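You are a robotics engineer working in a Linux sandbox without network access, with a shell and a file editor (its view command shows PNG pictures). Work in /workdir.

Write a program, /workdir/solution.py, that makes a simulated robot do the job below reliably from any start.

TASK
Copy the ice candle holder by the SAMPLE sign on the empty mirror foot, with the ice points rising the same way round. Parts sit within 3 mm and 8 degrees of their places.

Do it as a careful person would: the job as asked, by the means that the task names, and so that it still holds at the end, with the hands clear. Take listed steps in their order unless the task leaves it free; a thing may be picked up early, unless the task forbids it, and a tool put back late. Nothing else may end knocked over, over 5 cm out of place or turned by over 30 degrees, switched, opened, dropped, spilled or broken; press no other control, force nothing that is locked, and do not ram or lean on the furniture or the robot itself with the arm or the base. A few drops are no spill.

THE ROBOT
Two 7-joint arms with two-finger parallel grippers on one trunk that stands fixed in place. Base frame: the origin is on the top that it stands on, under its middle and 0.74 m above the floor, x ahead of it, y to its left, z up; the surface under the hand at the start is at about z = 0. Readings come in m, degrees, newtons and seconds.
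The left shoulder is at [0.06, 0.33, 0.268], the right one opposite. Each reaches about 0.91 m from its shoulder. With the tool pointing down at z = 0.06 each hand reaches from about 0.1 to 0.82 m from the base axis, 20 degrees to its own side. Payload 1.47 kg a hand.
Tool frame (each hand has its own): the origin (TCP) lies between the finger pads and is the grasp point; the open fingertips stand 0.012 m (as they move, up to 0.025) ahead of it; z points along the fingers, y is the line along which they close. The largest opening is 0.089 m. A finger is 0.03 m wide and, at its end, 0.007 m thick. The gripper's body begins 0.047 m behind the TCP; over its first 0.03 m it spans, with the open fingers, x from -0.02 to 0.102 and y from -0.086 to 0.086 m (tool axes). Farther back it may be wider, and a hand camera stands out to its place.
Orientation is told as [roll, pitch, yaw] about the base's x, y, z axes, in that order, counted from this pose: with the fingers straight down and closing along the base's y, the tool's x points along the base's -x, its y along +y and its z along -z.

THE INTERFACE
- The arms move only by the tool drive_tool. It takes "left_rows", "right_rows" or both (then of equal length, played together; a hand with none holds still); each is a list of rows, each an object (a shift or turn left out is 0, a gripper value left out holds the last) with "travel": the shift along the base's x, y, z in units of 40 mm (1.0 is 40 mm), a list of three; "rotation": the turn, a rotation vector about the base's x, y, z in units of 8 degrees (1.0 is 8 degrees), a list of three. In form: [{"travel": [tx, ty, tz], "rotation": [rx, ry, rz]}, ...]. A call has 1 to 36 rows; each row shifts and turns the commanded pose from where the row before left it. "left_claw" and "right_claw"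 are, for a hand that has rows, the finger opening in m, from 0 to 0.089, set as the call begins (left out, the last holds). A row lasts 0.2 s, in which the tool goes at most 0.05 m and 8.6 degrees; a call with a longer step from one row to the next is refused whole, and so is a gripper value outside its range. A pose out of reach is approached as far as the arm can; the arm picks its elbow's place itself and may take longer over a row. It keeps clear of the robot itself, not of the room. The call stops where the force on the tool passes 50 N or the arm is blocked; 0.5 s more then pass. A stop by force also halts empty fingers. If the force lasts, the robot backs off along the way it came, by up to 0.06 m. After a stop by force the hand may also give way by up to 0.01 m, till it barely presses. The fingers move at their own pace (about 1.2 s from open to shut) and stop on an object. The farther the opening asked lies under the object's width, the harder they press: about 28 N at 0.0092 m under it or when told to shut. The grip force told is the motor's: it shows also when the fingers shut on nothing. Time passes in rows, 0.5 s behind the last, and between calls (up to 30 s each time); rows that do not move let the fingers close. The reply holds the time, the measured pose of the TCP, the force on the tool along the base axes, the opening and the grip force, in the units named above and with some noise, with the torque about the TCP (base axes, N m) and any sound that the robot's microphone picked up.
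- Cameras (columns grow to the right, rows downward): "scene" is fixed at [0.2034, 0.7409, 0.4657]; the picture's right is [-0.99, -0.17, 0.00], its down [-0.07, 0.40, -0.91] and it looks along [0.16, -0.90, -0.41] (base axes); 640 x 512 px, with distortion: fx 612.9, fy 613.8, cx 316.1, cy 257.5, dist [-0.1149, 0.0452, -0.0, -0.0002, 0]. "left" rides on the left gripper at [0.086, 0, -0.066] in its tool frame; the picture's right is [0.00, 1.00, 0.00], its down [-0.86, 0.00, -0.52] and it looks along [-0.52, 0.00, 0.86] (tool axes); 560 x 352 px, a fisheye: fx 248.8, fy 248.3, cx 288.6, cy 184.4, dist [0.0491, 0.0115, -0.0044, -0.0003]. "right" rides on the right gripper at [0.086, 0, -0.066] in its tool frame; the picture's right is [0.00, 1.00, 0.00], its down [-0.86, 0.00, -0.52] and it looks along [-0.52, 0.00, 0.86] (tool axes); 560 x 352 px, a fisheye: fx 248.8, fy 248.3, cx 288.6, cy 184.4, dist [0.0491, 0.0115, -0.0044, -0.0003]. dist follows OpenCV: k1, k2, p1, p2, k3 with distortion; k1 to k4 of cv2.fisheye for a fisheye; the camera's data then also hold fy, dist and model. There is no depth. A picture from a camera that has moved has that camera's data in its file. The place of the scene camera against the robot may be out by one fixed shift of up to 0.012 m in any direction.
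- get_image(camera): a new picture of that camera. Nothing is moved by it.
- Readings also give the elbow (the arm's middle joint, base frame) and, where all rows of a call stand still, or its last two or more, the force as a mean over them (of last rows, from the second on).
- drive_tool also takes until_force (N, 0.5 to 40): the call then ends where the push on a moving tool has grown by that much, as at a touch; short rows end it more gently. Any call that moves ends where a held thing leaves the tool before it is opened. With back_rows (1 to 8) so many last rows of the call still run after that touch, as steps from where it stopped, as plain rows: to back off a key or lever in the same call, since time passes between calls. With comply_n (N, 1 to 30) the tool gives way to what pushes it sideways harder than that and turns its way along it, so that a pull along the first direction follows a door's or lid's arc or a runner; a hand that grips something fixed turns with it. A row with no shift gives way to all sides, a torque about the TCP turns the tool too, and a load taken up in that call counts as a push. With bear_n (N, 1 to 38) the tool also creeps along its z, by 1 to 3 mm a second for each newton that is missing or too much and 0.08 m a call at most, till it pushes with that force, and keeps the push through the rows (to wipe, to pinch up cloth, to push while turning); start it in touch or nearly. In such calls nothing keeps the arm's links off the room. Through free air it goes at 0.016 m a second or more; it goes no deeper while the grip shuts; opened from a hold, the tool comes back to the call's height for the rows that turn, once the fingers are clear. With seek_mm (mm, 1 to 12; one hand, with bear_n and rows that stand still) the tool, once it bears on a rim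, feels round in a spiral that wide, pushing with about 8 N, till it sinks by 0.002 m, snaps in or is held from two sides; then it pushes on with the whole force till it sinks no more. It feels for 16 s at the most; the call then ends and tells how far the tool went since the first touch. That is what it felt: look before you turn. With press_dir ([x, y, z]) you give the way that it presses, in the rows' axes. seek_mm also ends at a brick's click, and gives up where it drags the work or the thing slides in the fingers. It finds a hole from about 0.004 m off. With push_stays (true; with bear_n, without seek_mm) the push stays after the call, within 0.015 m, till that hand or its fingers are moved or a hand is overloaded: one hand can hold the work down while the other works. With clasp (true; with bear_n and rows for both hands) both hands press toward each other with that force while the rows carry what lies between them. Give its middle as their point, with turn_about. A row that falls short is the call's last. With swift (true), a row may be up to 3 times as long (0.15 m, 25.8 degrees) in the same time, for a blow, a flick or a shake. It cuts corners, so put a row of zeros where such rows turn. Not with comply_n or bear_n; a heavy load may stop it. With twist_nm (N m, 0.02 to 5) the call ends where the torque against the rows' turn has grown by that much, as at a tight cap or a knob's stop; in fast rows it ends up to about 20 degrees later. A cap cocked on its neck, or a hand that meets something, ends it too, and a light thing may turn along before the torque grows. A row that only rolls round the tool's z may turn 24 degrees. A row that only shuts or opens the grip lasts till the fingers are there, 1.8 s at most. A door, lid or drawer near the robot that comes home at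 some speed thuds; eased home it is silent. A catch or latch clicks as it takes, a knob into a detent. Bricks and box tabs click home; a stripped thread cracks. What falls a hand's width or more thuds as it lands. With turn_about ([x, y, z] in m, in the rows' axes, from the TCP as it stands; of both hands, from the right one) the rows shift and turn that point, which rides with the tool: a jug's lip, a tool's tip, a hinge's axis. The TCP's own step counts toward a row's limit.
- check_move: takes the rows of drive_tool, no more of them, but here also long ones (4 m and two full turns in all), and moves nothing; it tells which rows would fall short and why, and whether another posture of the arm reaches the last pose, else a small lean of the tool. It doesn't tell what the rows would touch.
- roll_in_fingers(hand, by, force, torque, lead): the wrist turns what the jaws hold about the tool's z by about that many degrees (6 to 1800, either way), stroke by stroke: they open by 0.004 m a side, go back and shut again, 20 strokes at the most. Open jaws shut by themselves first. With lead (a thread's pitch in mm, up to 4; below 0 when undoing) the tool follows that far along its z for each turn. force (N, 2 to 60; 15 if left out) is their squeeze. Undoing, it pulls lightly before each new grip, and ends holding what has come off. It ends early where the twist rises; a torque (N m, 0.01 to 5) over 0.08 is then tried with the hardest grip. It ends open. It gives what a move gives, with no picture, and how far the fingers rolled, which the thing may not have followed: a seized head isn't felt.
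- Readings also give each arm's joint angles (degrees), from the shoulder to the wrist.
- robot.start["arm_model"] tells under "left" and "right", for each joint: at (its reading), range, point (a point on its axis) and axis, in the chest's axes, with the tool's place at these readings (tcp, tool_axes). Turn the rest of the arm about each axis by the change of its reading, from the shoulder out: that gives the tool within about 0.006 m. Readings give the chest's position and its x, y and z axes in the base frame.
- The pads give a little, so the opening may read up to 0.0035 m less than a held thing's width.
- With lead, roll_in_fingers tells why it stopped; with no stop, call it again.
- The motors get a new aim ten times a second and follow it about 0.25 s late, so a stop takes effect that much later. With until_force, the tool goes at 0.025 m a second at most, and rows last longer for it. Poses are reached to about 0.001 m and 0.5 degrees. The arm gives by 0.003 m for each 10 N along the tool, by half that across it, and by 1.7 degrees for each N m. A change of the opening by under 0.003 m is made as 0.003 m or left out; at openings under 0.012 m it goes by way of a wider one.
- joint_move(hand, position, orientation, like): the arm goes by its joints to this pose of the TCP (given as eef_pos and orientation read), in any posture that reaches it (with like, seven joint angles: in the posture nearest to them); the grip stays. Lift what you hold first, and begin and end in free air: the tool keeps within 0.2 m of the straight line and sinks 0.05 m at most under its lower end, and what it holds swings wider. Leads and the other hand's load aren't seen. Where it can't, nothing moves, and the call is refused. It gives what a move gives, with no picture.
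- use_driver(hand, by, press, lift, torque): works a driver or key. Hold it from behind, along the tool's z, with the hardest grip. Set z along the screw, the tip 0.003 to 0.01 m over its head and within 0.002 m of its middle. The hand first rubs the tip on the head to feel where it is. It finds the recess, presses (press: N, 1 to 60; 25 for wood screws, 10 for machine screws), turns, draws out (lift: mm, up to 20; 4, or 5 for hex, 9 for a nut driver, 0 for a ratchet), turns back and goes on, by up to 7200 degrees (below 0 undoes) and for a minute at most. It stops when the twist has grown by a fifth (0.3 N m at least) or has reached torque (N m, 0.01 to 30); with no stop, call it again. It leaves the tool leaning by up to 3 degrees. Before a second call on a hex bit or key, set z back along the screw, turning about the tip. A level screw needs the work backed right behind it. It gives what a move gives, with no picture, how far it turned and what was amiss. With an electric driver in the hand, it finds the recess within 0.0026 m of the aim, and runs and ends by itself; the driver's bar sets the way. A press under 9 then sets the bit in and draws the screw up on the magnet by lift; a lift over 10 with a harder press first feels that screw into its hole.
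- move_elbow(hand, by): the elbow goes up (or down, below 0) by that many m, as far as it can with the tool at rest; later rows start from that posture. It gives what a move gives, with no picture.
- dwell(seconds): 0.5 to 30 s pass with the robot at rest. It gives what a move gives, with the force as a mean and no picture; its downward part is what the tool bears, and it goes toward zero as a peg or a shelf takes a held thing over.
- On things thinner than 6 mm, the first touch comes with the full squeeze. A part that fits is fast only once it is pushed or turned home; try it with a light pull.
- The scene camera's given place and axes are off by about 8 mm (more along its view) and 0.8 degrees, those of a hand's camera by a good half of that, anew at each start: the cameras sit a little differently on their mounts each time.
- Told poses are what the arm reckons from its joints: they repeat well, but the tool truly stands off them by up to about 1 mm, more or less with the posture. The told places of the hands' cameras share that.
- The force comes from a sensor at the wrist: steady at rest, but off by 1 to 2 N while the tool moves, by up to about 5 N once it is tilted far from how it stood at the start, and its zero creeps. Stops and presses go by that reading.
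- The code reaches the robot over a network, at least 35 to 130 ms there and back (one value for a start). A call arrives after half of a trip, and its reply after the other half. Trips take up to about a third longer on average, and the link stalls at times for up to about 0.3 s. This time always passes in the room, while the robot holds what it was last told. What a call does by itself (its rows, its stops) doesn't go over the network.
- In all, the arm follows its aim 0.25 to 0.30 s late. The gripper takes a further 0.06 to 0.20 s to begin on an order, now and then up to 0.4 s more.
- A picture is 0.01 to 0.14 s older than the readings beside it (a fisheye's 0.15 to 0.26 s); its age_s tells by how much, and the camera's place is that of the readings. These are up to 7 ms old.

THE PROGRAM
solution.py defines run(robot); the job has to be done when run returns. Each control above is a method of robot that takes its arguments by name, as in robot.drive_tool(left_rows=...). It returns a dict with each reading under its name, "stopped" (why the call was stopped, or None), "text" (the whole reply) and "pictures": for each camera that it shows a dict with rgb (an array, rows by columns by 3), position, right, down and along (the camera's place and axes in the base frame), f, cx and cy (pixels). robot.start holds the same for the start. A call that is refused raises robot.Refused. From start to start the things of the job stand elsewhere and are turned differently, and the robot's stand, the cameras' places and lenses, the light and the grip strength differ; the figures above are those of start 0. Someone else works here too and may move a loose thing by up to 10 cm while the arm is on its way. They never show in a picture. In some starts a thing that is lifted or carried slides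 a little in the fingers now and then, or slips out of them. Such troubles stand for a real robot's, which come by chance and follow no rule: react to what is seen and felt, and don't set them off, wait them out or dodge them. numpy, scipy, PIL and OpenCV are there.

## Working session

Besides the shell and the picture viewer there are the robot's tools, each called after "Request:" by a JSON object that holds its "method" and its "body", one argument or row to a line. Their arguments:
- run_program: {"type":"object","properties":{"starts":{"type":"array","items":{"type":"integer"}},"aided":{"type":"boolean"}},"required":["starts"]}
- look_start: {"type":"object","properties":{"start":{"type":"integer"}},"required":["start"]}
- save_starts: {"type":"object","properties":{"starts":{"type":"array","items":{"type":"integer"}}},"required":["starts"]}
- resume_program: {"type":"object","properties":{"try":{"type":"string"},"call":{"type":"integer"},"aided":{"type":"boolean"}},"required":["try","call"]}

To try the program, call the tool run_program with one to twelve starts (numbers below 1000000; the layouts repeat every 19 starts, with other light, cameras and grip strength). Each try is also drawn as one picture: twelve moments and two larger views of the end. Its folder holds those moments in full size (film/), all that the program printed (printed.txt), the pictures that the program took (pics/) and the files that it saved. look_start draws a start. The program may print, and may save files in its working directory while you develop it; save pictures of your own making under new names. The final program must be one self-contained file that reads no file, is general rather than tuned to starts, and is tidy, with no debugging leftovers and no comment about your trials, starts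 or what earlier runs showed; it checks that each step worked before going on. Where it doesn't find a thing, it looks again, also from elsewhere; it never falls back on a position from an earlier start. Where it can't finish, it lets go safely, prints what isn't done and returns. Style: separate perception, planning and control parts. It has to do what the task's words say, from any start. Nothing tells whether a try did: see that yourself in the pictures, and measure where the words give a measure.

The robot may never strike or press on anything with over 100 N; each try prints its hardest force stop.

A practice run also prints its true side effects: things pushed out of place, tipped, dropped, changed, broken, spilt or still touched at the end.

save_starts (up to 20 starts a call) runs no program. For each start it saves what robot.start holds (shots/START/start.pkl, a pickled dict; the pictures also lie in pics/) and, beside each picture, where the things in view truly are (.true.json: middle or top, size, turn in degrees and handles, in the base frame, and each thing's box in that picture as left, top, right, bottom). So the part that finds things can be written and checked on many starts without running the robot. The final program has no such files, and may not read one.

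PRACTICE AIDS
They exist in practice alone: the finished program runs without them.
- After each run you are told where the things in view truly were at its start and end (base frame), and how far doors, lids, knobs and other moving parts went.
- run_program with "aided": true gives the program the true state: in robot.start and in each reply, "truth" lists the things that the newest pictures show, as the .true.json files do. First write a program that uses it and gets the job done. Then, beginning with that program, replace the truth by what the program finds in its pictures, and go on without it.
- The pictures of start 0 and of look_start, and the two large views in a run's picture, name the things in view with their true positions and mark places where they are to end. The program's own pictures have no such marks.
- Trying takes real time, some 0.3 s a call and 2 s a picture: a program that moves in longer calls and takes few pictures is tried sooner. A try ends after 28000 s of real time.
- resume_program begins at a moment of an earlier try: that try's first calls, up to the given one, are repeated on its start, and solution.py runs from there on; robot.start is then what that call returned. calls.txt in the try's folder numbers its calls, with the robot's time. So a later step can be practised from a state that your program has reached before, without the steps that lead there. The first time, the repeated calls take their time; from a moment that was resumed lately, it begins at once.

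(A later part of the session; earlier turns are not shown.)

```bash
cd /workdir/src && cat 40_control.py 50_job.py
```

```text
# ======================================================================================
# Control
# ======================================================================================

def rows_along(poses):
    return [{"travel": ((b - a)[:3, 3] / 0.04).tolist(),
             "rotation": (turn_vector(b[:3, :3] @ a[:3, :3].T) / (8 * DEG)).tolist()}
            for a, b in zip(poses, poses[1:])]


class Arm:
    """One arm with its gripper and its camera."""

    def __init__(self, robot, readings, hand):
        self.robot, self.readings, self.hand = robot, readings, hand
        shoulder = np.add(robot.start["chest position"], robot.start["arm_model"][hand]["point"][0])
        self.reach = Reach(shoulder, SIDE[hand])
        self.camera = Camera()
        self.rest = self.reach.tool([SIDE[hand] * 28 * DEG, 0.36, 0.33, np.pi, 0, 0, 0])
        self.aim, self.aim_readings = self.tool, 1

    def reading(self, name):
        return np.asarray(self.readings[f"{self.hand}_{name}"], float)

    @property
    def tool(self):
        turned = Rotation.from_euler("xyz", self.reading("orientation"), degrees=True)
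        return pose_of(self.reading("eef_pos"), turned.as_matrix() @ TOOL_DOWN)

    @property
    def opening(self):
        return float(self.reading("grip_width"))

    def is_at(self, pose, distance=0.002, angle=1.2 * DEG):
        error = inverse(pose) @ self.tool
        return np.linalg.norm(error[:3, 3]) < distance and np.linalg.norm(turn_vector(error[:3, :3])) < angle

    def track(self, aim, stopped):
        """Rows count from the commanded pose, round which the tool comes to rest: average the readings."""
        self.aim_readings = min(self.aim_readings + 1, 5) if self.is_at(aim) and not stopped else 1
        error = inverse(aim) @ self.tool
        self.aim = nudged(aim, np.r_[error[:3, 3], turn_vector(error[:3, :3])] / self.aim_readings, aim)

    def path(self, waypoints, stride, sweep):
        return self.reach.path(self.aim, self.reading("joint angles")[6] * DEG, waypoints, stride, sweep)

    def play(self, rows, opening=None, **options):
        """Play rows; returns whether they were stopped."""
        if opening is not None:
            options[f"{self.hand}_claw"] = float(np.clip(opening, 0, WIDEST))
        for first in range(0, len(rows), 36):
            try:
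                reply = self.robot.drive_tool(**{f"{self.hand}_rows": rows[first:first + 36]}, **options)
            except self.robot.Refused as refusal:
                raise Trouble(f"a move was refused ({refusal})") from None
            self.readings.update(reply)
            if reply["stopped"]:
                note("stopped", reply["stopped"][:110] * ("as much as was asked" not in reply["stopped"]), self.reading("wrist_force"), self.reading("wrist_torque"))
                return True
        return False

    def drive(self, waypoints, stride, sweep, **options):
        stopped = self.play(rows_along(self.path(waypoints, stride, sweep)) + [{}] * 2, **options)
        self.track(waypoints[-1], stopped)
        return stopped

    def can_follow(self, waypoints):
        poses = self.path(waypoints, 0.12, 35 * DEG)
        if not all(in_work_area(pose) for pose in poses[1:]):
            note("check area")
            return False
        rows = rows_along(poses)
        try:
            text = self.robot.check_move(**{f"{self.hand}_rows": rows})["text"]
            if "fall short" in text:
                note("check", self.hand, len(rows), text[:130])
            return "fall short" not in text
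        except self.robot.Refused as refusal:
            note("check refused", str(refusal))
            return False

    def move(self, *waypoints, stride=0.045, opening=None):
        """Go through the waypoints and come to rest; returns whether the last one was reached."""
        stopped = self.drive(waypoints, stride, 8 * DEG, opening=opening)
        if not stopped and not self.is_at(waypoints[-1]):
            note("short", (self.tool - waypoints[-1])[:3, 3] * 1000, self.reading("wrist_force"), self.readings["text"][:200])
            stopped = self.drive(waypoints[-1:], stride, 8 * DEG)
            note("moved again", (self.tool - waypoints[-1])[:3, 3] * 1000, self.reading("joint angles"), self.reading("wrist_force"), self.readings["text"][:200])
        return not stopped and self.is_at(waypoints[-1], 0.005, 2.5 * DEG)

    def go(self, *waypoints, **options):
        if not self.move(*waypoints, **options):
            raise Trouble(f"the {self.hand} arm was stopped on its way")

    def feel(self, target, stride, force):
        """Go to a pose unless the hand or its load touches something; returns whether it did."""
        return self.drive([target], stride, 2 * DEG, until_force=force)

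    def set_opening(self, opening):
        self.play([{}] * 3, opening)
        for _ in range(4):
            before = self.opening
            self.play([{}])
            if abs(self.opening - before) < 0.0005:
                break

    def look(self):
        picture = self.robot.get_image(camera=self.hand)["pictures"][self.hand]
        return View(picture, self.camera, self.tool, self.opening)

    def rise(self):
        target = raised(self.aim, self.opening)
        if not self.is_at(target, 0.003):
            self.move(target, stride=0.02)

    def push(self, plan):
        """Push a lying part gently with the shut fingers."""
        self.go(plan.way()[0], opening=0)
        self.go(shifted(plan.start, 0.03 * Z), stride=0.02)
        if self.feel(plan.start, 0.003, 3):
            self.move(shifted(self.aim, 0.001 * Z))
        self.feel(shifted(self.aim, plan.shift), 0.003, 5)
        note("pushed", (self.tool - plan.start)[:3, 3] * 1000, plan.shift * 1000, plan.start[:3, 3] * 1000, split_turn(plan.start)[0] / DEG, self.reading("wrist_force"))
        self.move(shifted(self.aim, -0.002 * unit(plan.shift)))
        self.rise()

    def raise_elbow(self):
        """Bring the elbow back over the line from shoulder to hand, from which it drifts in long moves."""
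        outward = unit((to_world(self.aim, -WRIST_BACK * Z) - self.reach.column) * [1, 1, 0])
        if abs((self.reading("elbow") - self.reach.column) @ np.cross(Z, outward)) > 0.08:
            note("elbow", self.hand, self.reading("elbow"), self.reading("joint angles"))
            with suppress(self.robot.Refused):
                self.readings.update(self.robot.move_elbow(hand=self.hand, by=0.2))
            note("elbow now", self.reading("elbow"), self.reading("joint angles"), (self.tool - self.aim)[:3, 3] * 1000)
            self.track(self.aim, True)

    def park(self):
        if not self.is_at(self.rest, 0.02, 10 * DEG):
            self.rise()
            self.move(self.rest)
            self.raise_elbow()


class Handling:
    """Carries out one transfer, and checks each step by sight and touch."""

    def __init__(self, arm, scene, transfer):
        self.arm, self.scene, self.transfer, self.part = arm, scene, transfer, transfer.part
        self.gripped = None

    @property
    def grasp(self):
        return self.transfer.grasp

    @property
    def holding(self):
        return self.gripped is not None and self.arm.opening > self.gripped - 0.005

    @property
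    def load(self):
        return replace(self.part, pose=self.arm.aim @ inverse(self.grasp.pose))

    def perform(self):
        self.approach()
        self.take()
        if self.transfer.purpose == SEAT:
            self.insert()
        else:
            self.set_down()

    def has_room(self, tool, opening):
        return Room(self.scene, self.part).clearance(tool, opening) > -0.001

    def relocate(self, views):
        views[-1].discount_mirror(self.scene.foot.pose)
        self.scene.watch(views[-1])
        self.part.pose = self.transfer.origin = locate_closely(self.part, views, self.scene.others(self.part))

    def hover(self):
        """The tool's pose with the fingertips just above the part."""
        tool = self.part.pose @ self.grasp.pose
        tips = to_world(tool, fingertip_corners(self.grasp.opening))
        return shifted(tool, (self.part.surface[:, 2].max() + 0.006 - tips[:, 2].min()) * Z)

    def approach(self):
        """Bring the open hand over the part, looking at it from two sides on the way."""
        arm, way = self.arm, self.transfer.way_there()
        lookout = next((pose for pose in side_views(self.part.centre, way[-1]) if arm.can_follow([pose, *way])), way[0])
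        arm.go(lookout, opening=WIDEST)
        views = [arm.look()]
        self.relocate(views)
        arm.go(self.transfer.way_there()[0], opening=self.grasp.opening)
        arm.go(self.hover(), stride=0.02)
        self.relocate(views + [arm.look()])
        if not self.has_room(shifted(self.part.pose @ self.grasp.pose, 0.002 * Z), self.grasp.opening):
            raise Trouble(f"there is no room for the fingers at the {self.part.name}")

    def close_on(self, pose):
        """Bring the open fingers round the part, taken to be in this pose, and close them."""
        arm, tool = self.arm, pose @ self.grasp.pose
        if arm.feel(tool, 0.004, 4) and not arm.is_at(tool, 0.004, 2 * DEG):
            raise Trouble(f"the fingers met something at the {self.part.name}")
        held = inverse(arm.tool) @ pose
        self.grasp.pose = inverse(pose_of(held[:3, 3] * [1, 0, 1], self.grasp.pose[:3, :3].T))
        arm.set_opening(self.grasp.width - 0.011)
        note("grip", arm.opening, self.grasp.width, (arm.tool - tool)[:3, 3] * 1000, arm.reading("wrist_force"))

    def square_up(self):
        """A point that is not gripped flat keeps the fingers apart: grip anew, turned one way or else the other."""
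        twist = SIXTH / 2 - np.arccos(min(self.arm.opening / (2 * POINT_RADIUS), 1))
        for way in (1, -1):
            if self.arm.opening > POINT_WIDTH + 0.0007:
                self.arm.set_opening(self.grasp.opening)
                self.close_on(self.part.pose @ upright((0, 0, 0), way * twist))

    def take(self):
        """Grip the part, and make sure by the opening that it is between the fingers."""
        arm = self.arm
        arm.go(self.hover(), stride=0.01)
        self.close_on(self.part.pose)
        if self.part.is_point and is_upright(self.part):
            self.square_up()
        if not -0.0045 < arm.opening - self.grasp.width < 0.004:
            arm.set_opening(self.grasp.opening)
            raise Trouble(f"the fingers did not close on the {self.part.name}")
        self.gripped, self.part.pose = arm.opening, None

    def check_hold(self):
        if not self.holding:
            raise Trouble(f"the {self.part.name} slipped out of the fingers")

    def bring(self, target, stride):
        """Move with the part and make sure that it came along."""
        arrived = self.arm.move(target, stride=stride)
        self.check_hold()
        if not arrived:
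            raise Trouble(f"the arm was stopped with the {self.part.name}")

    def over_goal(self, height):
        return shifted(self.transfer.goal @ self.grasp.pose, height * Z)

    def find_load(self, view):
        self.grasp.pose = inverse(locate_in_hand(self.part, inverse(self.grasp.pose), view))
        view.held = (self.part.name, inverse(self.grasp.pose))

    def find_goal(self):
        """Look where the goal is. Only the cup and the tea light show well enough before the mirror to be found too."""
        view, scene, transfer = self.arm.look(), self.scene, self.transfer
        if not self.part.is_point:
            self.find_load(view)
        if transfer.purpose == SEAT:
            on_foot = inverse(scene.foot.pose) @ transfer.goal
            scene.follow_foot([view], [self.load])
            transfer.goal = scene.foot.pose @ on_foot
        else:
            scene.watch(view)

    def carry(self):
        """Lift the part, see before bare ground how it sits in the fingers, and take it over its goal."""
        arm, transfer = self.arm, self.transfer
        self.bring(transfer.lifted(self.load.pose), 0.015)
        way = transfer.way_on()[1:]
        stages = showing_poses(Room(self.scene, self.part), arm.reach, way[0], transfer.load)
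        self.bring(next((pose for pose in stages if arm.can_follow([pose, *way])), way[0]), 0.03)
        self.find_load(arm.look())
        if not self.has_room(self.over_goal(0.005), self.grasp.width + RELEASE_GAP):
            raise Trouble(f"the {self.part.name} has turned too far in the fingers")
        self.bring(transfer.lifted(transfer.goal), 0.03)

    def come_down(self, height):
        """Bring the part to a height over its goal; returns whether it got there without a touch."""
        self.carry()
        self.find_goal()
        touched = self.arm.feel(self.over_goal(height), 0.005, 5)
        self.check_hold()
        if not touched:
            self.find_goal()
        return not touched

    def lower(self, offset, force, stride=0.001):
        """Lower the part till it touches; returns how far it then is above its goal."""
        self.arm.feel(shifted(self.over_goal(-0.003), offset), stride, force)
        self.check_hold()
        note("down", (self.arm.tool - self.over_goal(0))[:3, 3] @ turn(split_turn(self.arm.aim)[0] * Z) * 1000)
        return (self.arm.tool - self.over_goal(0))[2, 3]

    def feel_in(self, tries):
        """Lower the part into its seat; where it lands on the rim, try a little beside."""
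        depth, touches = self.part.seat_depth, []
        for _ in range(tries):
            offset = next_try(touches, self.arm.aim)
            self.arm.feel(shifted(self.over_goal(depth + 0.004), offset), 0.003, 4)
            height = self.lower(offset, 6)
            if 0.003 < height < (depth - 0.001 if self.part.is_point else depth / 2):
                height = self.lower(offset, 8)
            if height < depth / 2:
                return True
            if height > depth + 0.003:
                break
            touches.append((offset, height))
            self.bring(shifted(self.arm.aim, max(depth + 0.004 - height, 0.002) * Z), 0.005)
        return False

    def is_home(self):
        """Whether the part is in its seat; the cup and the tea light could also come down beside it."""
        if self.part.is_point:
            return True
        self.find_load(self.arm.look())
        error = inverse(self.transfer.goal) @ self.load.pose
        note("home?", error[:3, 3] * 1000, tilt_of(error) / DEG)
        return np.all(np.abs(error[:3, 3]) < (0.005, 0.005, 0.007)) and tilt_of(error) < 8 * DEG

    def insert(self):
        """Seat the part; if it does not go in, begin again from above and search more widely."""
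        for tries in (3, 7, 14):
            if self.come_down(self.part.seat_depth + 0.010) and self.feel_in(tries) and self.is_home():
                break
        else:
            raise Trouble(f"the {self.part.name} does not go into its seat")
        self.part.seated = True
        view = self.let_go()
        self.scene.follow_foot([view])
        self.scene.watch(view)

    def set_down(self):
        """Let go of the part on a free spot, once it is felt to rest there."""
        leeway = 0.012 if self.transfer.purpose == LAY else 0.006
        if not any(self.come_down(leeway + 0.002) and self.lower(np.zeros(3), 3) < leeway for _ in range(3)):
            raise Trouble(f"the {self.part.name} met something on its way down")
        self.scene.watch(self.let_go())

    def divert(self, goal):
        """Take the part to another goal and lower it there till it rests."""
        self.transfer = replace(self.transfer, origin=self.load.pose, goal=goal, purpose=STAND)
        for pose in self.transfer.way_on()[:2]:
            self.bring(pose, 0.02)
        self.lower(np.zeros(3), 3, stride=0.004)

    def let_go(self):
        self.arm.set_opening(self.arm.opening + RELEASE_GAP)
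        self.gripped, self.part.pose = None, self.transfer.goal
        self.arm.rise()
        return self.arm.look()


# ======================================================================================
# The job
# ======================================================================================

MOST_ATTEMPTS = 12
MOST_SURVEYS = 24


class Job:
    """Looks at the table, seats one part after the other and inspects the result."""

    def __init__(self, robot):
        readings = dict(robot.start)
        self.arms = {hand: Arm(robot, readings, hand) for hand in HANDS}
        self.reaches = {hand: arm.reach for hand, arm in self.arms.items()}
        self.scene = scene = Scene([np.zeros(3)] + [reach.column for reach in self.reaches.values()])
        # The two tallest points come last, as they would be in the way of the hand.
        self.order = (*scene.points[:4], scene.cup, scene.light, *scene.points[4:])
        self.hand, self.surveys = "left", 0
        self.attempts, self.used = Counter(), Counter()

    def take_turn(self, hand):
        """Park the other arm and make this one ready."""
        self.arms[OTHER[hand]].park()
        self.hand = hand
        self.arms[hand].raise_elbow()
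        return self.arms[hand]

    def survey(self):
        """Look at the whole table with both hands' cameras, each time from other places."""
        self.surveys += 1
        views = []
        for hand in (self.hand, OTHER[self.hand]):
            arm, own = self.take_turn(hand), []
            arm.rise()
            for pose in survey_poses(SIDE[hand], self.surveys - 1):
                arm.move(pose, opening=WIDEST)
                own.append(arm.look())
                arm.raise_elbow()
            arm.camera.learn_tints(own)
            views += own
        self.scene.update(views)
        for part in self.scene.parts + [self.scene.foot]: note("found", part)

    def first_reachable(self, plans, way):
        """The cheapest plan whose way the arm can follow; those like one that was tried before cost more."""
        options, misses = [(plan, plan.likeness()) for plan in plans], Counter()
        for _ in range(min(len(options), 40)):
            costs = [plan.cost + 0.15 * (plan.hand != self.hand)
                     + sum(0.5 * misses[key] + self.used[key] for key in keys) for plan, keys in options]
            plan, keys = options.pop(np.argmin(costs))
            if self.take_turn(plan.hand).can_follow(way(plan)):
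                self.used.update(keys)
                return plan
            misses.update(keys)
        return None

    def transfer_for(self, part, barred=None):
        room = Room(self.scene, part)
        grasps = find_grasps(part, room)
        for purposes in purposes_for(self.scene, part):
            transfers = [transfer for purpose in purposes if purpose != barred
                         for transfer in plan_transfers(room, part, grasps, purpose, self.reaches)]
            transfer = self.first_reachable(transfers, Transfer.way)
            note("plan", part.name, transfer.purpose if transfer else purposes, len(transfers), transfer)
            if transfer:
                return transfer
        return None

    def push_for(self, part):
        return self.first_reachable(plan_pushes(Room(self.scene, part), part, self.reaches), Push.way)

    def choose(self, part):
        """A transfer toward the part's seat, or else a push that frees it; a neighbour may have to go first."""
        for plan_for, find_ways in ((self.transfer_for, find_grasps), (self.push_for, find_pushes)):
            if plan := plan_for(part):
                return plan
            for other in blockers(self.scene, part, find_ways):
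                if plan := self.transfer_for(other, barred=SEAT):
                    return plan
        raise Trouble(f"neither hand can take the {part.name}")

    def put_aside(self, handling):
        """Free the hand: set its load down on a free spot, or where it came from, or straight below."""
        arm, load, room = handling.arm, handling.load, Room(self.scene, handling.part)
        transfers = plan_transfers(room, load, [handling.grasp], STAND, {arm.hand: arm.reach})
        aside = self.first_reachable(transfers, Transfer.way_on)
        note("aside", aside)
        goals = [handling.transfer.origin, shifted(load.pose, -load.surface[:, 2].min() * Z)]
        for goal in [aside.goal, *goals] if aside else goals:
            with suppress(Trouble):
                handling.divert(goal)
                break
        handling.let_go()

    def advance(self, part):
        """Bring a part one step nearer to its seat."""
        self.attempts[part] += 1
        if part.pose is None:
            raise Trouble(f"the {part.name} is not in sight")
        plan = self.choose(part)
        if isinstance(plan, Push):
            self.arms[plan.hand].push(plan)
            self.survey()
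            return
        handling = Handling(self.arms[plan.hand], self.scene, plan)
        try:
            handling.perform()
        except Trouble as trouble:
            note("TROUBLE", str(trouble))
            if handling.holding:
                self.put_aside(handling)
            raise

    def next_part(self):
        """The first part that is still to be seated; a point that has failed often waits for the others."""
        scene = self.scene
        waiting = [part for part in self.order if not part.seated and self.attempts[part] < MOST_ATTEMPTS
                   and (part is not scene.light or scene.cup.seated)]
        return min(waiting, key=lambda part: part.is_point and self.attempts[part] >= MOST_ATTEMPTS / 2, default=None)

    def inspect(self):
        """Look at the holder from three sides and make sure that the parts are in their seats."""
        arm, scene, views = self.take_turn(self.hand), self.scene, []
        for pose in inspection_poses(scene.foot.centre, arm.reach):
            arm.move(pose, opening=WIDEST)
            views.append(arm.look())
        scene.follow_foot(views)
        for view in views:
            view.discount_mirror(scene.foot.pose)
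        astray = [part for part in scene.seated if not scene.seat_merit(part, views)]
        for part in astray:
            part.pose, part.seated = None, False
        if astray:
            raise Trouble(f"the {astray[0].name} does not show in its seat")

    def build(self):
        """Seat part after part; after any setback, look at the whole table anew."""
        while self.surveys < MOST_SURVEYS:
            try:
                self.survey()
                while part := self.next_part():
                    self.advance(part)
                self.inspect()
                break
            except Trouble as trouble:
                print(f"Setback: {trouble}.")

    def finish(self):
        for hand in (self.hand, OTHER[self.hand]):
            with suppress(Trouble):
                self.arms[hand].park()
        missing = [part.name for part in self.scene.parts if not part.seated]
        print(f"Not done. Not in place: {', '.join(missing)}." if missing else "The candle holder is built.")


def run(robot):
    job = Job(robot)
    job.build()
    job.finish()
```

```bash
cd /workdir/runs && ls | tail -25; cat 036_start110/printed.txt; cat 036_start113/printed.txt; cat 036_start114/printed.txt; cat 036_start115/printed.txt; head -c 1500 036_start110/calls.txt; cat /workdir/dev/mk.sh; cat /workdir/dev/t52.py
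```

```text
025_start74
026_start74
027_start74
028_start64
029_start63
030_start71
035_start5002
035_start5018
035_start5027
035_start5034
035_start5037
035_start5058
035_start5078
035_start5079
036_start110
036_start111
036_start112
036_start113
036_start114
036_start115
036_start116
036_start117
036_start118
036_start119
037_start114
Setback: the left arm was stopped on its way.
Setback: the tea light slipped out of the fingers.
The candle holder is built.
Setback: neither hand can take the 42 mm clear ice point.
The candle holder is built.
Setback: the candle cup slipped out of the fingers.
Setback: the candle cup is not in sight.
Setback: the candle cup is not in sight.
Setback: the candle cup is not in sight.
Setback: the candle cup is not in sight.
Setback: the candle cup is not in sight.
Setback: the candle cup is not in sight.
Setback: the candle cup is not in sight.
Setback: the candle cup is not in sight.
Setback: the candle cup does not go into its seat.
Setback: the 90 mm clear ice point slipped out of the fingers.
The candle holder is built.
Setback: the tea light is no longer where it was.
The candle holder is built.
1 6.4 s drive_tool
2 7.4 s move_elbow
3 9.2 s drive_tool
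4 9.3 s get_image
5 12.1 s drive_tool
6 12.2 s get_image
7 14.3 s drive_tool
8 14.4 s get_image
9 16.8 s drive_tool
10 16.9 s get_image
11 19.7 s drive_tool
12 19.8 s get_image
13 21.2 s move_elbow
14 23.2 s drive_tool
15 23.3 s get_image
16 25.8 s drive_tool
17 25.8 s get_image
18 28.3 s drive_tool
19 29.3 s move_elbow
20 35.5 s drive_tool
21 35.7 s get_image
22 38.5 s drive_tool
23 38.6 s get_image
24 40.6 s drive_tool
25 40.7 s get_image
26 43.2 s drive_tool
27 43.3 s get_image
28 44.4 s move_elbow
29 47.2 s drive_tool
30 47.3 s get_image
31 48.8 s move_elbow
32 50.8 s drive_tool
33 50.9 s get_image
34 53.4 s drive_tool
35 53.5 s get_image
36 69.4 s check_move
37 69.5 s check_move
38 73.5 s drive_tool
39 73.6 s get_image
40 75.1 s drive_tool
41 76.9 s drive_tool
42 77.0 s get_image
43 78.3 s drive_tool
44 80.9 s drive_tool
45 82.7 s drive_tool
46 83.5 s drive_tool
47 86.5 s drive_tool
48 86.8 s check_move
49 89.1 s drive_tool
50 89.1 s get_image
51 91.4 s drive_tool
52 91.5 s get_image
53 96.8 s drive_tool
54 96.9 s get_image
55 98.5 s drive_tool
56 102.6 s drive_tool
57 104.0 s drive_tool
58 104.8 s drive_tool
59 106.8 s drive_tool
60 106.9 s get_image
61 111.4 s drive_tool
62 111.5 s check_move
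63 111.6 s check_move
64 115.4 s drive_tool
65 115.5 s get_image
66 117.0 s drive_tool
67 118.8 s drive_tool
68 118.9 s get_image
69 120.2 s drive_tool
70 123.2 s drive_tool
71 125.0 s drive_tool
72 125.8 s drive_tool
73 128cd /workdir; cat src/[0-9]*.py > dev/built.py; cat src/[0-9]*.py dev/debug_tail.py $1 > solution.py; python3 -c "import solution"
from sv import *
def go(run,e,k):
    views,sc,T=load(run,e); p=sc.parts[k]; out=[]
    odd=Scene.odd_sightings
    def spy(s,h,part,o):
        r=odd(s,h,part,o)
        for tag,l in (('first',o),('odd',r)):
            for m,seen in l:
                if seen.pose is not None and part is p: out.append(f'   {tag} {terr(seen,T)[1]} {tilt_of(seen.pose)/DEG:.0f} {m:.2f} outline {outline_scores(p,seen.pose[None],nearest_views(views,seen.centre,7))}')
        return r
    Scene.odd_sightings=spy; sc.update(views); Scene.odd_sightings=odd
    return f'{run} {e} {p.name}\n'+'\n'.join(out)
if __name__=='__main__':
    jobs=[(a.split(':')[0],int(a.split(':')[1]),int(a.split(':')[2])) for a in sys.argv[1:]]
    with Pool(2) as p:
        for r in p.starmap(go,jobs): print(r)
```

```bash
cd /workdir && sh dev/mk.sh && cat dev/debug_tail.py | head -80; cat dev/sv.py
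```

```text
# ---- development hooks ----
import pickle, time, traceback
_LOG = {"views": [], "truth": {}, "job": None, "t0": time.time()}
def _true(part):
    for t in _LOG["truth"].values():
        if part.is_point and "ice point" in t["name"] and abs(t["size"][2] - part.shape.length) < .002: return t
        if not part.is_point and part.name in t["name"]: return t
def _fmt(v):
    if isinstance(v, Thing):
        t = _true(v)
        if v.pose is None: return v.name + " nowhere"
        return f"{v.name[:9]} at {_fmt(v.centre*1000)} tilt {tilt_of(v.pose)/DEG:.1f}" + (f" | err {_fmt((v.centre - t['centre'])*1000)} true tilt {t['tilt']}" + (f" yawerr {wrap(yaw_of(v.pose)/DEG - t['yaw'], 60):.0f}" if v.is_point and t['tilt'] < 10 else "") if t else "")
    if isinstance(v, Transfer):
        w = v.way_there() + v.way_on(); d = lambda p: f"{_fmt(p[:3,3]*1000)} yaw {split_turn(p)[0]/DEG:.0f} lean {_fmt(split_turn(p)[1][:2]/DEG)}"
        return f"{v.hand} {v.purpose} cost {v.cost:.2f} open {v.grasp.opening:.3f} len {held_length(v.part.shape, v.grasp.pose, v.grasp.width):.3f} pick {d(w[1])} place {d(w[-1])}"
    if isinstance(v, np.ndarray): return "[" + " ".join(("%.2f" if abs(x) < 1 else "%.1f") % x for x in v.ravel()) + "]"
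    if isinstance(v, (float, np.floating)): return "%.4g" % v
    return str(v)
_print = print
_LOG["said"] = []
def print(*values, **k):
    _LOG["said"].append(" ".join(map(str, values))); note("PRINT", *values)
def note(*values):
    if values[0] in ("option", "elbow", "elbow now") or values[0] == "first pass" and values[2] > 1.05 or values[0] == "seated?" and not values[1].seated and values[2] < 0.33: return
    _print("%5.0f v%d" % (_LOG["job"].arms["left"].readings["clock"], len(_LOG["views"]) - 1), *map(_fmt, values), flush=True, file=_LOG.setdefault("file", None) or _LOG.__setitem__("file", open("notes.txt", "w")) or _LOG["file"])
class _Spy:
    def __init__(self, robot): self._r = robot
    def __getattr__(self, name):
        f = getattr(self._r, name)
        if name not in ("get_image", "drive_tool", "dwell", "joint_move"): return f
        def call(**k):
            r = f(**k)
            for t in r.get("truth") or []: _LOG["truth"][t["name"], tuple(t.get("size", ()))] = t
            if name == "get_image": _LOG["pic"] = dict(r["pictures"][k["camera"]], cam=k["camera"])
            for line in r["text"].split("\n"):
                if "sound" in line or "heard" in line: note("SOUND", line)
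            return r
        return call
_look = Arm.look
def _spy_look(self):
    v = _look(self); sc = _LOG["job"].scene
    rec = dict(pic=_LOG["pic"], tool=v.tool, opening=v.opening, truth=list(_LOG["truth"].values()), foot=sc.foot.pose,
               parts={p.name: (p.pose, p.seated) for p in sc.parts}, clock=self.readings["clock"], view=v, corr=self.camera.correction.copy(), nominal=_LOG.get("nominal"))
    _LOG["views"].append(rec)
    for old in _LOG["views"][:-3]:
        if "view" in old: old["held"] = getattr(old.pop("view"), "held", None)
    return v
Arm.look = _spy_look
_take = Handling.take
def _spy_take(self):
    _take(self); _LOG["nominal"] = (self.part.name, inverse(self.grasp.pose))
Handling.take = _spy_take
_init = Job.__init__
def _spy_init(self, robot):
    _init(self, robot); _LOG["job"] = self
Job.__init__ = _spy_init
_run = run
def run(robot):
    try: _run(_Spy(robot))
    except Exception: print("CRASH", traceback.format_exc())
    job = _LOG["job"]
    for old in _LOG["views"]:
        if "view" in old: old["held"] = getattr(old.pop("view"), "held", None)
    sc = job.scene
    pickle.dump(dict(views=_LOG["views"], cams={h: vars(a.camera) for h, a in job.arms.items()}, sample=sc.sample, seats={p.name: p.seat for p in sc.parts},
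                     blocks={k: b and (b.pose, b.size) for k, b in [("board", sc.board), ("stand", sc.stand), ("sign", sc.sign)] + list(enumerate(sc.racks))}), open("log.pkl", "wb"))
    _print("real %.0f s, %d pictures" % (time.time() - _LOG["t0"], len(_LOG["views"])), " | ".join(_LOG["said"])[-700:])
# survey regression: sv.py [runs...]
from lg import *
import built, os
from multiprocessing import Pool
def surveys(run):
    ends=[int(l.split()[1][1:]) for l in open((glob.glob(f'/workdir/runs/{run}/notes.txt')+[f'/workdir/runs/{run}/printed.txt'])[0]) if ' survey foot' in l]
    return [(run,e) for e in ends]
def load(run,e):
    if run.startswith('sv'):
        views,_=pickle.load(open(f'/tmp/{run}.pkl','rb')); return views,Scene(COLS),truth(int(run[2:]))
    L=Log(run); views=[]; cams={h:Camera() for h in HANDS}
    for i in range(e-13,e+1):
        r=L.R[i]; views.append(View(r['pic'],cams[r['pic']['cam']],r['tool'],r['opening']))
    for c in cams.values(): c.learn_tints([v for v in views if v.camera is c])
    return views,(Scene(COLS) if e==13 else L.scene(e)),(L.R[e]['truth'] or (truth(int(run.split('start')[1])) if e==13 else None))
def one(job):
    out=[]; built.note=lambda *a: out.append(a)
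    views,sc,T=load(*job); t=time.time(); s=f'{job} '
    try: sc.update(views)
    except Trouble as e: return s+'TROUBLE '+str(e)
    worst=0
    for p in sc.parts+[sc.foot]:
        if p.pose is None: s+=f'\n   MISSING {p.name}'; continue
        try: tr,e=terr(p,T)
        except Exception: continue
        if np.abs(e).max()>3 or abs(tilt_of(p.pose)/DEG-tr['tilt'])>6: s+=f'\n   BAD {p.name} {e} tilt {tilt_of(p.pose)/DEG:.0f} true {tr["tilt"]}'
        worst=max(worst,np.abs(e).max())
    opts=[]
    for a in out:
        if a[0]=='option':
            try: tr,e=terr(a[1],T); opts.append((a[1].name[:9],np.abs(e).max()<5 and abs(tilt_of(a[1].pose)/DEG-tr['tilt'])<15,a[2],a[3],tr['tilt'],job,a[1].pose))
            except Exception: pass
    pickle.dump(opts,open(f'/tmp/opt_{job[0]}_{job[1]}.pkl','wb'))
    return s+f' worst {worst:.1f} blocks {len(sc.blocks)} {time.time()-t:.0f}s'
if __name__=='__main__':
    jobs=[]
    for a in sys.argv[1:]:
        a,*k=a.split(':'); js=[(a,0)] if a.startswith('sv') else surveys(a)
        jobs+=[js[int(i)] for i in k] if k else js
    with Pool(2) as p:
        for r in p.imap(one,jobs): print(r,flush=True)
```

Request:
{"method": "run_program", "body": {
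  "starts": [110,113,115],
  "aided": true
}}

```text
start 110: the program ran to its end; ended at 816 s after 452 calls; force stops 0; side effects: none; picture: runs/038_start110/film.png
truly, at the start (base frame, m): empty mirror foot middle [0.375, 0.002, 0.02], turned -88.0 degrees; stemmed candle cup middle [0.481, -0.203, 0.039], turned -139.0 degrees; purple tea light middle [0.405, -0.265, 0.028], turned -30.0 degrees; clear ice point middle [0.189, 0.154, 0.021], turned 81.0 degrees; teal ice point middle [0.193, 0.223, 0.027], turned 121.0 degrees; clear ice point middle [0.206, -0.165, 0.033], turned 41.0 degrees; teal ice point middle [0.174, 0.113, 0.01], turned -103.0 degrees; clear ice point middle [0.317, -0.245, 0.057], turned -88.0 degrees; teal ice point middle [0.314, -0.125, 0.063], turned -88.0 degrees; finished ice candle holder middle [0.46, 0.169, 0.064], turned -88.0 degrees; sample sign middle [0.344, 0.196, 0.022], turned -88.0 degrees; goblet stand middle [0.429, -0.132, 0.018], turned -88.0 degrees; blue project board middle [0.385, 0.002, 0.004], turned -88.0 degrees; right ice rack middle [0.315, -0.185, 0.016], turned -88.0 degrees; left ice rack middle [0.27, 0.164, 0.016], turned -88.0 degrees
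truly, at the end (base frame, m): empty mirror foot middle [0.375, 0.002, 0.02], turned -88.0 degrees; stemmed candle cup middle [0.375, 0.002, 0.05], turned 149.0 degrees; purple tea light middle [0.376, 0.002, 0.09], turned -47.0 degrees; clear ice point middle [0.333, 0.025, 0.04], turned 92.0 degrees; teal ice point middle [0.374, 0.05, 0.046], turned 152.0 degrees; clear ice point middle [0.415, 0.027, 0.052], turned -28.0 degrees; teal ice point middle [0.417, -0.021, 0.058], turned -28.0 degrees; clear ice point middle [0.376, -0.046, 0.064], turned -89.0 degrees; teal ice point middle [0.334, -0.024, 0.07], turned -89.0 degrees; red tape gun middle [0.162, 0.699, 0.029], turned 10.0 degrees; sample sign middle [0.344, 0.196, 0.022], turned -88.0 degrees; right ice rack middle [0.315, -0.185, 0.016], turned -88.0 degrees
real 822 s, 129 pictures Setback: the left arm was stopped on its way. | Setback: the candle cup is no longer where it was. | Setback: the mirror foot is no longer where it was. | The candle holder is built.

start 113: the program ran to its end; ended at 477 s after 294 calls; force stops 0; side effects: none; picture: runs/038_start113/film.png
truly, at the start (base frame, m): empty mirror foot middle [0.323, -0.018, 0.02], turned -88.0 degrees; stemmed candle cup middle [0.467, -0.263, 0.039], turned -71.0 degrees; purple tea light middle [0.461, -0.192, 0.028], turned 118.0 degrees; clear ice point middle [0.141, 0.176, 0.021], turned 136.0 degrees; teal ice point middle [0.139, 0.242, 0.027], turned -130.0 degrees; clear ice point middle [0.191, -0.234, 0.041], turned 37.0 degrees; teal ice point middle [0.174, 0.108, 0.047], turned 49.0 degrees; clear ice point middle [0.265, -0.265, 0.057], turned -88.0 degrees; teal ice point middle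 [0.262, -0.145, 0.063], turned -88.0 degrees; finished ice candle holder middle [0.408, 0.149, 0.064], turned -88.0 degrees; goblet stand middle [0.377, -0.152, 0.018], turned -88.0 degrees; sample sign middle [0.292, 0.176, 0.022], turned -88.0 degrees; right ice rack middle [0.264, -0.205, 0.016], turned -88.0 degrees; left ice rack middle [0.218, 0.143, 0.016], turned -88.0 degrees; blue project board middle [0.333, -0.018, 0.004], turned -88.0 degrees
truly, at the end (base frame, m): empty mirror foot middle [0.323, -0.018, 0.02], turned -88.0 degrees; stemmed candle cup middle [0.323, -0.018, 0.05], turned -72.0 degrees; purple tea light middle [0.322, -0.018, 0.09], turned 110.0 degrees; clear ice point middle [0.28, 0.004, 0.04], turned 152.0 degrees; teal ice point middle [0.321, 0.03, 0.046], turned -88.0 degrees; clear ice point middle [0.363, 0.007, 0.052], turned -29.0 degrees; teal ice point middle [0.365, -0.041, 0.058], turned 31.0 degrees; clear ice point middle [0.325, -0.066, 0.064], turned -149.0 degrees; teal ice point middle [0.282, -0.044, 0.07], turned -88.0 degrees; red tape gun middle [0.112, 0.649, 0.029], turned 10.0 degrees; right ice rack middle [0.263, -0.205, 0.016], turned -88.0 degrees
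real 492 s, 83 pictures Setback: the tea light is no longer where it was. | The candle holder is built.

start 115: the program ran to its end; ended at 495 s after 283 calls; force stops 0; side effects: none; picture: runs/038_start115/film.png
truly, at the start (base frame, m): empty mirror foot middle [0.362, -0.04, 0.02], turned -91.0 degrees; stemmed candle cup middle [0.506, -0.217, 0.039], turned -167.0 degrees; purple tea light middle [0.361, -0.304, 0.028], turned -178.0 degrees; clear ice point middle [0.176, 0.2, 0.021], turned -152.0 degrees; teal ice point middle [0.297, 0.304, 0.01], turned -69.0 degrees; clear ice point middle [0.219, -0.204, 0.041], turned 56.0 degrees; teal ice point middle [0.163, 0.088, 0.039], turned 132.0 degrees; clear ice point middle [0.294, -0.285, 0.057], turned -91.0 degrees; teal ice point middle [0.295, -0.165, 0.063], turned -91.0 degrees; finished ice candle holder middle [0.454, 0.124, 0.064], turned -91.0 degrees; goblet stand middle [0.41, -0.176, 0.018], turned -91.0 degrees; sample sign middle [0.339, 0.155, 0.022], turned -91.0 degrees; right ice rack middle [0.295, -0.225, 0.016], turned -91.0 degrees; left ice rack middle [0.264, 0.126, 0.016], turned -91.0 degrees; blue project board middle [0.372, -0.041, 0.004], turned -91.0 degrees
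truly, at the end (base frame, m): empty mirror foot middle [0.362, -0.04, 0.02], turned -91.0 degrees; stemmed candle cup middle [0.362, -0.04, 0.05], turned -161.0 degrees; purple tea light middle [0.362, -0.04, 0.09], turned 178.0 degrees; clear ice point middle [0.32, -0.016, 0.04], turned 89.0 degrees; teal ice point middle [0.362, 0.007, 0.046], turned -91.0 degrees; clear ice point middle [0.403, -0.016, 0.052], turned 150.0 degrees; teal ice point middle [0.403, -0.065, 0.058], turned 149.0 degrees; clear ice point middle [0.362, -0.088, 0.064], turned -91.0 degrees; teal ice point middle [0.32, -0.064, 0.07], turned -90.0 degrees; red tape gun middle [0.162, 0.649, 0.029], turned 10.0 degrees; right ice rack middle [0.294, -0.225, 0.016], turned -91.0 degrees; goblet stand middle [0.41, -0.176, 0.018], turned -91.0 degrees
real 505 s, 73 pictures The candle holder is built.
```

```bash
cd /workdir; cp backup/final_v1.py solution.py; cd runs; grep -n -B14 -A2 TROUBLE 038_start110/notes.txt | cut -c1-260; echo ------; grep -n -B8 -A3 TROUBLE 038_start113/notes.txt | cut -c1-260; echo; grep -n "plan\|check" 038_start113/notes.txt | head -12 | cut -c1-250
```

```text
47-  226 v32 short [-1.2 -1.8 55.4] [0.00 0.60 0.40] clock: 225.7
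48-left_eef_pos: [0.1527, 0.1174, 0.1133]
49-left_orientation: [-6.9, -30.2, -9.9]
50-left_wrist_force: [0.0, 0.6, 0.4]
51-left_wrist_torque: [-0.05, 0.05, -0.03]
52-left_grip_width: 0.0415
53-left_grip_fo
54-  226 v32 moved again [-1.0 -2.8 52.1] [147.7 -104.0 -61.4 181.1 -90.0 119.4 -53.9] [0.10 0.40 -0.20] clock: 226.5
55-left_eef_pos: [0.1529, 0.1164, 0.11]
56-left_orientation: [-6.9, -30.4, -9.9]
57-left_wrist_force: [0.1, 0.4, -0.2]
58-left_wrist_torque: [-0.05, 0.0, -0.02]
59-left_grip_width: 0.0415
60-left_grip_forc
61:  226 v32 TROUBLE the left arm was stopped on its way
62-  226 v32 PRINT Setback: the left arm was stopped on its way.
63-  280 v46 survey foot 0.5173
--
88-  392 v57 stopped  [0.30 2.1 0.70] [-0.11 0.01 -0.01]
89-  392 v57 down [-0.16 0.01 0.76]
90-  397 v58 plan 78 mm teal ice point seat 1014 left seat cost 1.29 open 0.038 len 0.022 pick [392.0 272.0 77.0] yaw 180 lean [0.00 0.00] place [417.3 -21.0 87.5] yaw -178 lean [0.00 0.00]
91-  401 v59 close 0.8914 0.6098 78 mm tea at [391.2 272.1 47.0] tilt 0.0 | err [-0.81 0.12 0.00] true tilt 0 yawerr -1 up [-0.00 -0.00 1.0]
92-  404 v60 close 0.9018 0.5774 78 mm tea at [391.6 271.4 47.1] tilt 0.0 | err [-0.36 -0.60 0.13] true tilt 0 yawerr 0 up [0.00 -0.00 1.0]
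93-  412 v60 grip 0.0199 0.02 [0.12 -0.01 0.36] [0.70 0.50 0.50]
94-  418 v61 in hand [-0.03 0.03 -0.10] [0.10 0.08 0.01] 0.5886 0.6124 0.0199 78 mm tea at [267.3 8.7 176.4] tilt 0.1 | err [-0.69 -0.28 0.41] true tilt 0 yawerr -0
95-  420 v62 foot [-0.32 0.31 0.00] -0.3625 0.7351 87
96-  426 v63 foot [-0.34 -0.29 0.00] -0.1386 0.7207 38
97-  432 v63 stopped  [0.30 0.40 0.30] [-0.01 0.07 0.01]
98-  432 v63 down [0.05 0.33 0.55]
99-  436 v64 foot [0.09 0.40 0.00] 0.07431 0.8519 81
100-  440 v64 plan candle cup seat 1056 right seat cost 1.89 open 0.064 len 0.013 pick [481.9 -203.8 79.8] yaw 177 lean [0.00 0.00] place [374.4 2.1 90.7] yaw -179 lean [0.00 0.00]
101-  444 v65 close 0.648 0.7141 candle cu at [481.8 -204.5 39.0] tilt 0.0 | err [0.76 -1.5 0.02] true tilt 0 up [0.00 -0.00 1.00]
102:  447 v66 TROUBLE the candle cup is no longer where it was
103-  447 v66 PRINT Setback: the candle cup is no longer where it was.
104-  497 v80 survey foot 0.5072
--
112-  497 v80 found 66 mm cle at [415.9 26.6 51.5] tilt 0.0 | err [0.90 -0.38 -0.50] true tilt 0 yawerr -0
113-  497 v80 found 78 mm tea at [417.4 -21.4 57.5] tilt 0.0 | err [0.39 -0.35 -0.50] true tilt 0 yawerr -0
114-  497 v80 found 90 mm cle at [318.2 -246.6 57.1] tilt 0.0 | err [1.2 -1.6 0.06] true tilt 0 yawerr -2
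115-  497 v80 found 102 mm te at [314.5 -125.7 63.1] tilt 0.0 | err [0.46 -0.71 0.12] true tilt 0 yawerr -2
116-  497 v80 found candle cu at [437.2 -249.4 25.5] tilt 67.5 | err [1.2 -1.4 2.5] true tilt 70
117-  497 v80 found tea light at [391.0 -278.0 27.9] tilt 0.0 | err [0.95 -1.0 -0.12] true tilt 0
118-  497 v80 found mirror fo at [375.1 1.3 20.2] tilt 0.0 | err [0.10 -0.65 0.25] true tilt 0
119-  528 v80 plan candle cup seat 6594 right seat cost 3.34 open 0.064 len 0.013 pick [464.0 -221.5 42.9] yaw -134 lean [-0.00 -27.5] place [373.9 1.6 92.4] yaw 166 lean [0.00 40.0]
120-  531 v81 close 0.6936 0.5131 candle cu at [436.6 -250.0 23.1] tilt 66.8 | err [0.57 -2.0 0.08] true tilt 70 up [-0.92 -0.02 0.39]
121-  535 v82 close 0.5102 0.4803 candle cu at [436.7 -250.2 22.2] tilt 66.6 | err [0.65 -2.2 -0.80] true tilt 70 up [-0.92 -0.01 0.40]
122-  542 v82 grip 0.0451 0.0456 [-0.13 -0.17 0.29] [1.3 -0.10 1.0]
123-  549 v83 in hand [0.58 0.29 0.90] [-0.00 0.19 -0.00] 0.5344 0.6178 0.0451 candle cu at [526.3 -29.7 166.5] tilt 0.4 | err [2.3 -1.7 -0.48] true tilt 4
124-  552 v84 in hand [0.07 0.03 0.15] [-0.00 0.01 -0.00] 0.5009 0.57 0.0451 candle cu at [375.2 0.55 167.5] tilt 0.1 | err [2.2 -1.5 -0.50] true tilt 4
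125-  552 v84 foot [-0.92 0.57 -0.00] 0.04866 0.03775 34
126:  552 v84 TROUBLE the mirror foot is no longer where it was
127-  552 v84 aside right stand cost 2.76 open 0.064 len 0.013 pick [373.1 2.0 210.0] yaw 166 lean [-0.04 39.8] place [498.2 -26.6 81.1] yaw 150 lean [-0.01 39.8]
128-  564 v84 stopped  [-1.1 -1.0 0.00] [0.14 -0.12 0.11]
------
61-  262 v42 foot [0.06 0.16 0.00] -0.31 0.3994 58
62-  269 v42 stopped  [-0.40 -0.50 0.50] [0.03 0.01 0.01]
63-  269 v42 down [0.48 -0.07 1.3]
64-  269 v43 in hand [0.35 -0.01 -0.05] [0.02 0.28 0.00] 0.7017 0.7136 0.0465 candle cu at [322.8 -18.8 51.3] tilt 0.2 | err [-0.23 -0.80 1.3] true tilt 0
65-  269 v43 home? [-0.30 0.03 1.4] 0.2138
66-  274 v44 foot [-0.07 0.19 0.00] 0.2722 0.8632 60
67-  274 v44 plan tea light seat 1152 right seat cost 3.76 open 0.056 len 0.009 pick [461.7 -193.4 41.5] yaw -171 lean [0.00 -0.00] place [323.2 -18.8 103.1] yaw -163 lean [0.00 -0.00]
68-  276 v45 close 0.619 0.7024 tea light at [461.1 -193.3 27.8] tilt 0.0 | err [0.12 -1.3 -0.15] true tilt 0 up [0.00 -0.00 1.00]
69:  280 v46 TROUBLE the tea light is no longer where it was
70-  280 v46 PRINT Setback: the tea light is no longer where it was.
71-  330 v60 survey foot 0.401
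72-  330 v60 seated? 42 mm cle at [280.6 3.6 39.5] tilt 0.0 | err [0.59 -0.36 -0.50] true tilt 0 yawerr -0 1.153 [-0.23 -0.02 1.7] 0.4762

11:   52 v13 plan 42 mm clear ice point seat 220 right seat cost 3.89 open 0.038 len 0.013 pick [140.9 175.9 42.0] yaw 166 lean [-0.00 -0.00] place [280.5 3.7 60.5] yaw -178 lean [0.00 0.00]
21:  110 v19 plan 54 mm teal ice point seat 360 left seat cost 3.96 open 0.038 len 0.013 pick [151.4 231.3 48.4] yaw 139 lean [-0.00 -30.0] place [338.2 29.4 66.9] yaw -178 lean [0.00 -30.0]
22:  110 v19 check left 9 left hand would fall short: row 7 (row 7: the arm would meet the robot's body; short by 0.019 m and 3.0 degrees; another posture o
23:  110 v19 check left 6 left hand would fall short: row 4, 5, 6 (row 4: the arm would meet the robot's body; short by 0.053 m and 11.0 degrees; another po
33:  151 v25 plan 66 mm clear ice point seat 740 right seat cost 2.73 open 0.038 len 0.022 pick [200.1 -233.2 63.7] yaw -172 lean [-0.00 -15.0] place [368.1 -1.8 74.0] yaw 122 lean [0.00 -15.0]
43:  194 v31 plan 78 mm teal ice point seat 1030 left seat cost 1.42 open 0.038 len 0.022 pick [174.3 107.8 77.1] yaw 140 lean [-0.00 0.00] place [365.1 -42.2 87.5] yaw 122 lean [0.00 0.00]
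53:  235 v37 plan candle cup seat 1056 right seat cost 1.92 open 0.064 len 0.013 pick [467.3 -264.0 79.7] yaw -177 lean [0.00 -0.00] place [322.7 -18.8 90.7] yaw -178 lean [0.00 -0.00]
67:  274 v44 plan tea light seat 1152 right seat cost 3.76 open 0.056 len 0.009 pick [461.7 -193.4 41.5] yaw -171 lean [0.00 -0.00] place [323.2 -18.8 103.1] yaw -163 lean [0.00 -0.00]
86:  345 v60 plan tea light seat 1152 right seat cost 3.70 open 0.056 len 0.009 pick [463.3 -137.0 41.5] yaw -113 lean [0.00 -0.00] place [322.8 -19.2 103.1] yaw -118 lean [-0.00 -0.00]
100:  381 v67 plan 90 mm clear ice point seat 660 right seat cost 2.28 open 0.038 len 0.022 pick [273.9 -266.0 91.7] yaw -179 lean [0.00 -15.0] place [328.7 -74.4 98.0] yaw 121 lean [0.00 -15.0]
110:  418 v73 plan 102 mm teal ice point seat 974 right seat cost 0.96 open 0.038 len 0.022 pick [261.8 -146.0 105.2] yaw -58 lean [-0.00 -0.00] place [282.4 -44.1 111.5] yaw -59 lean [-0.00 -0.00]
```

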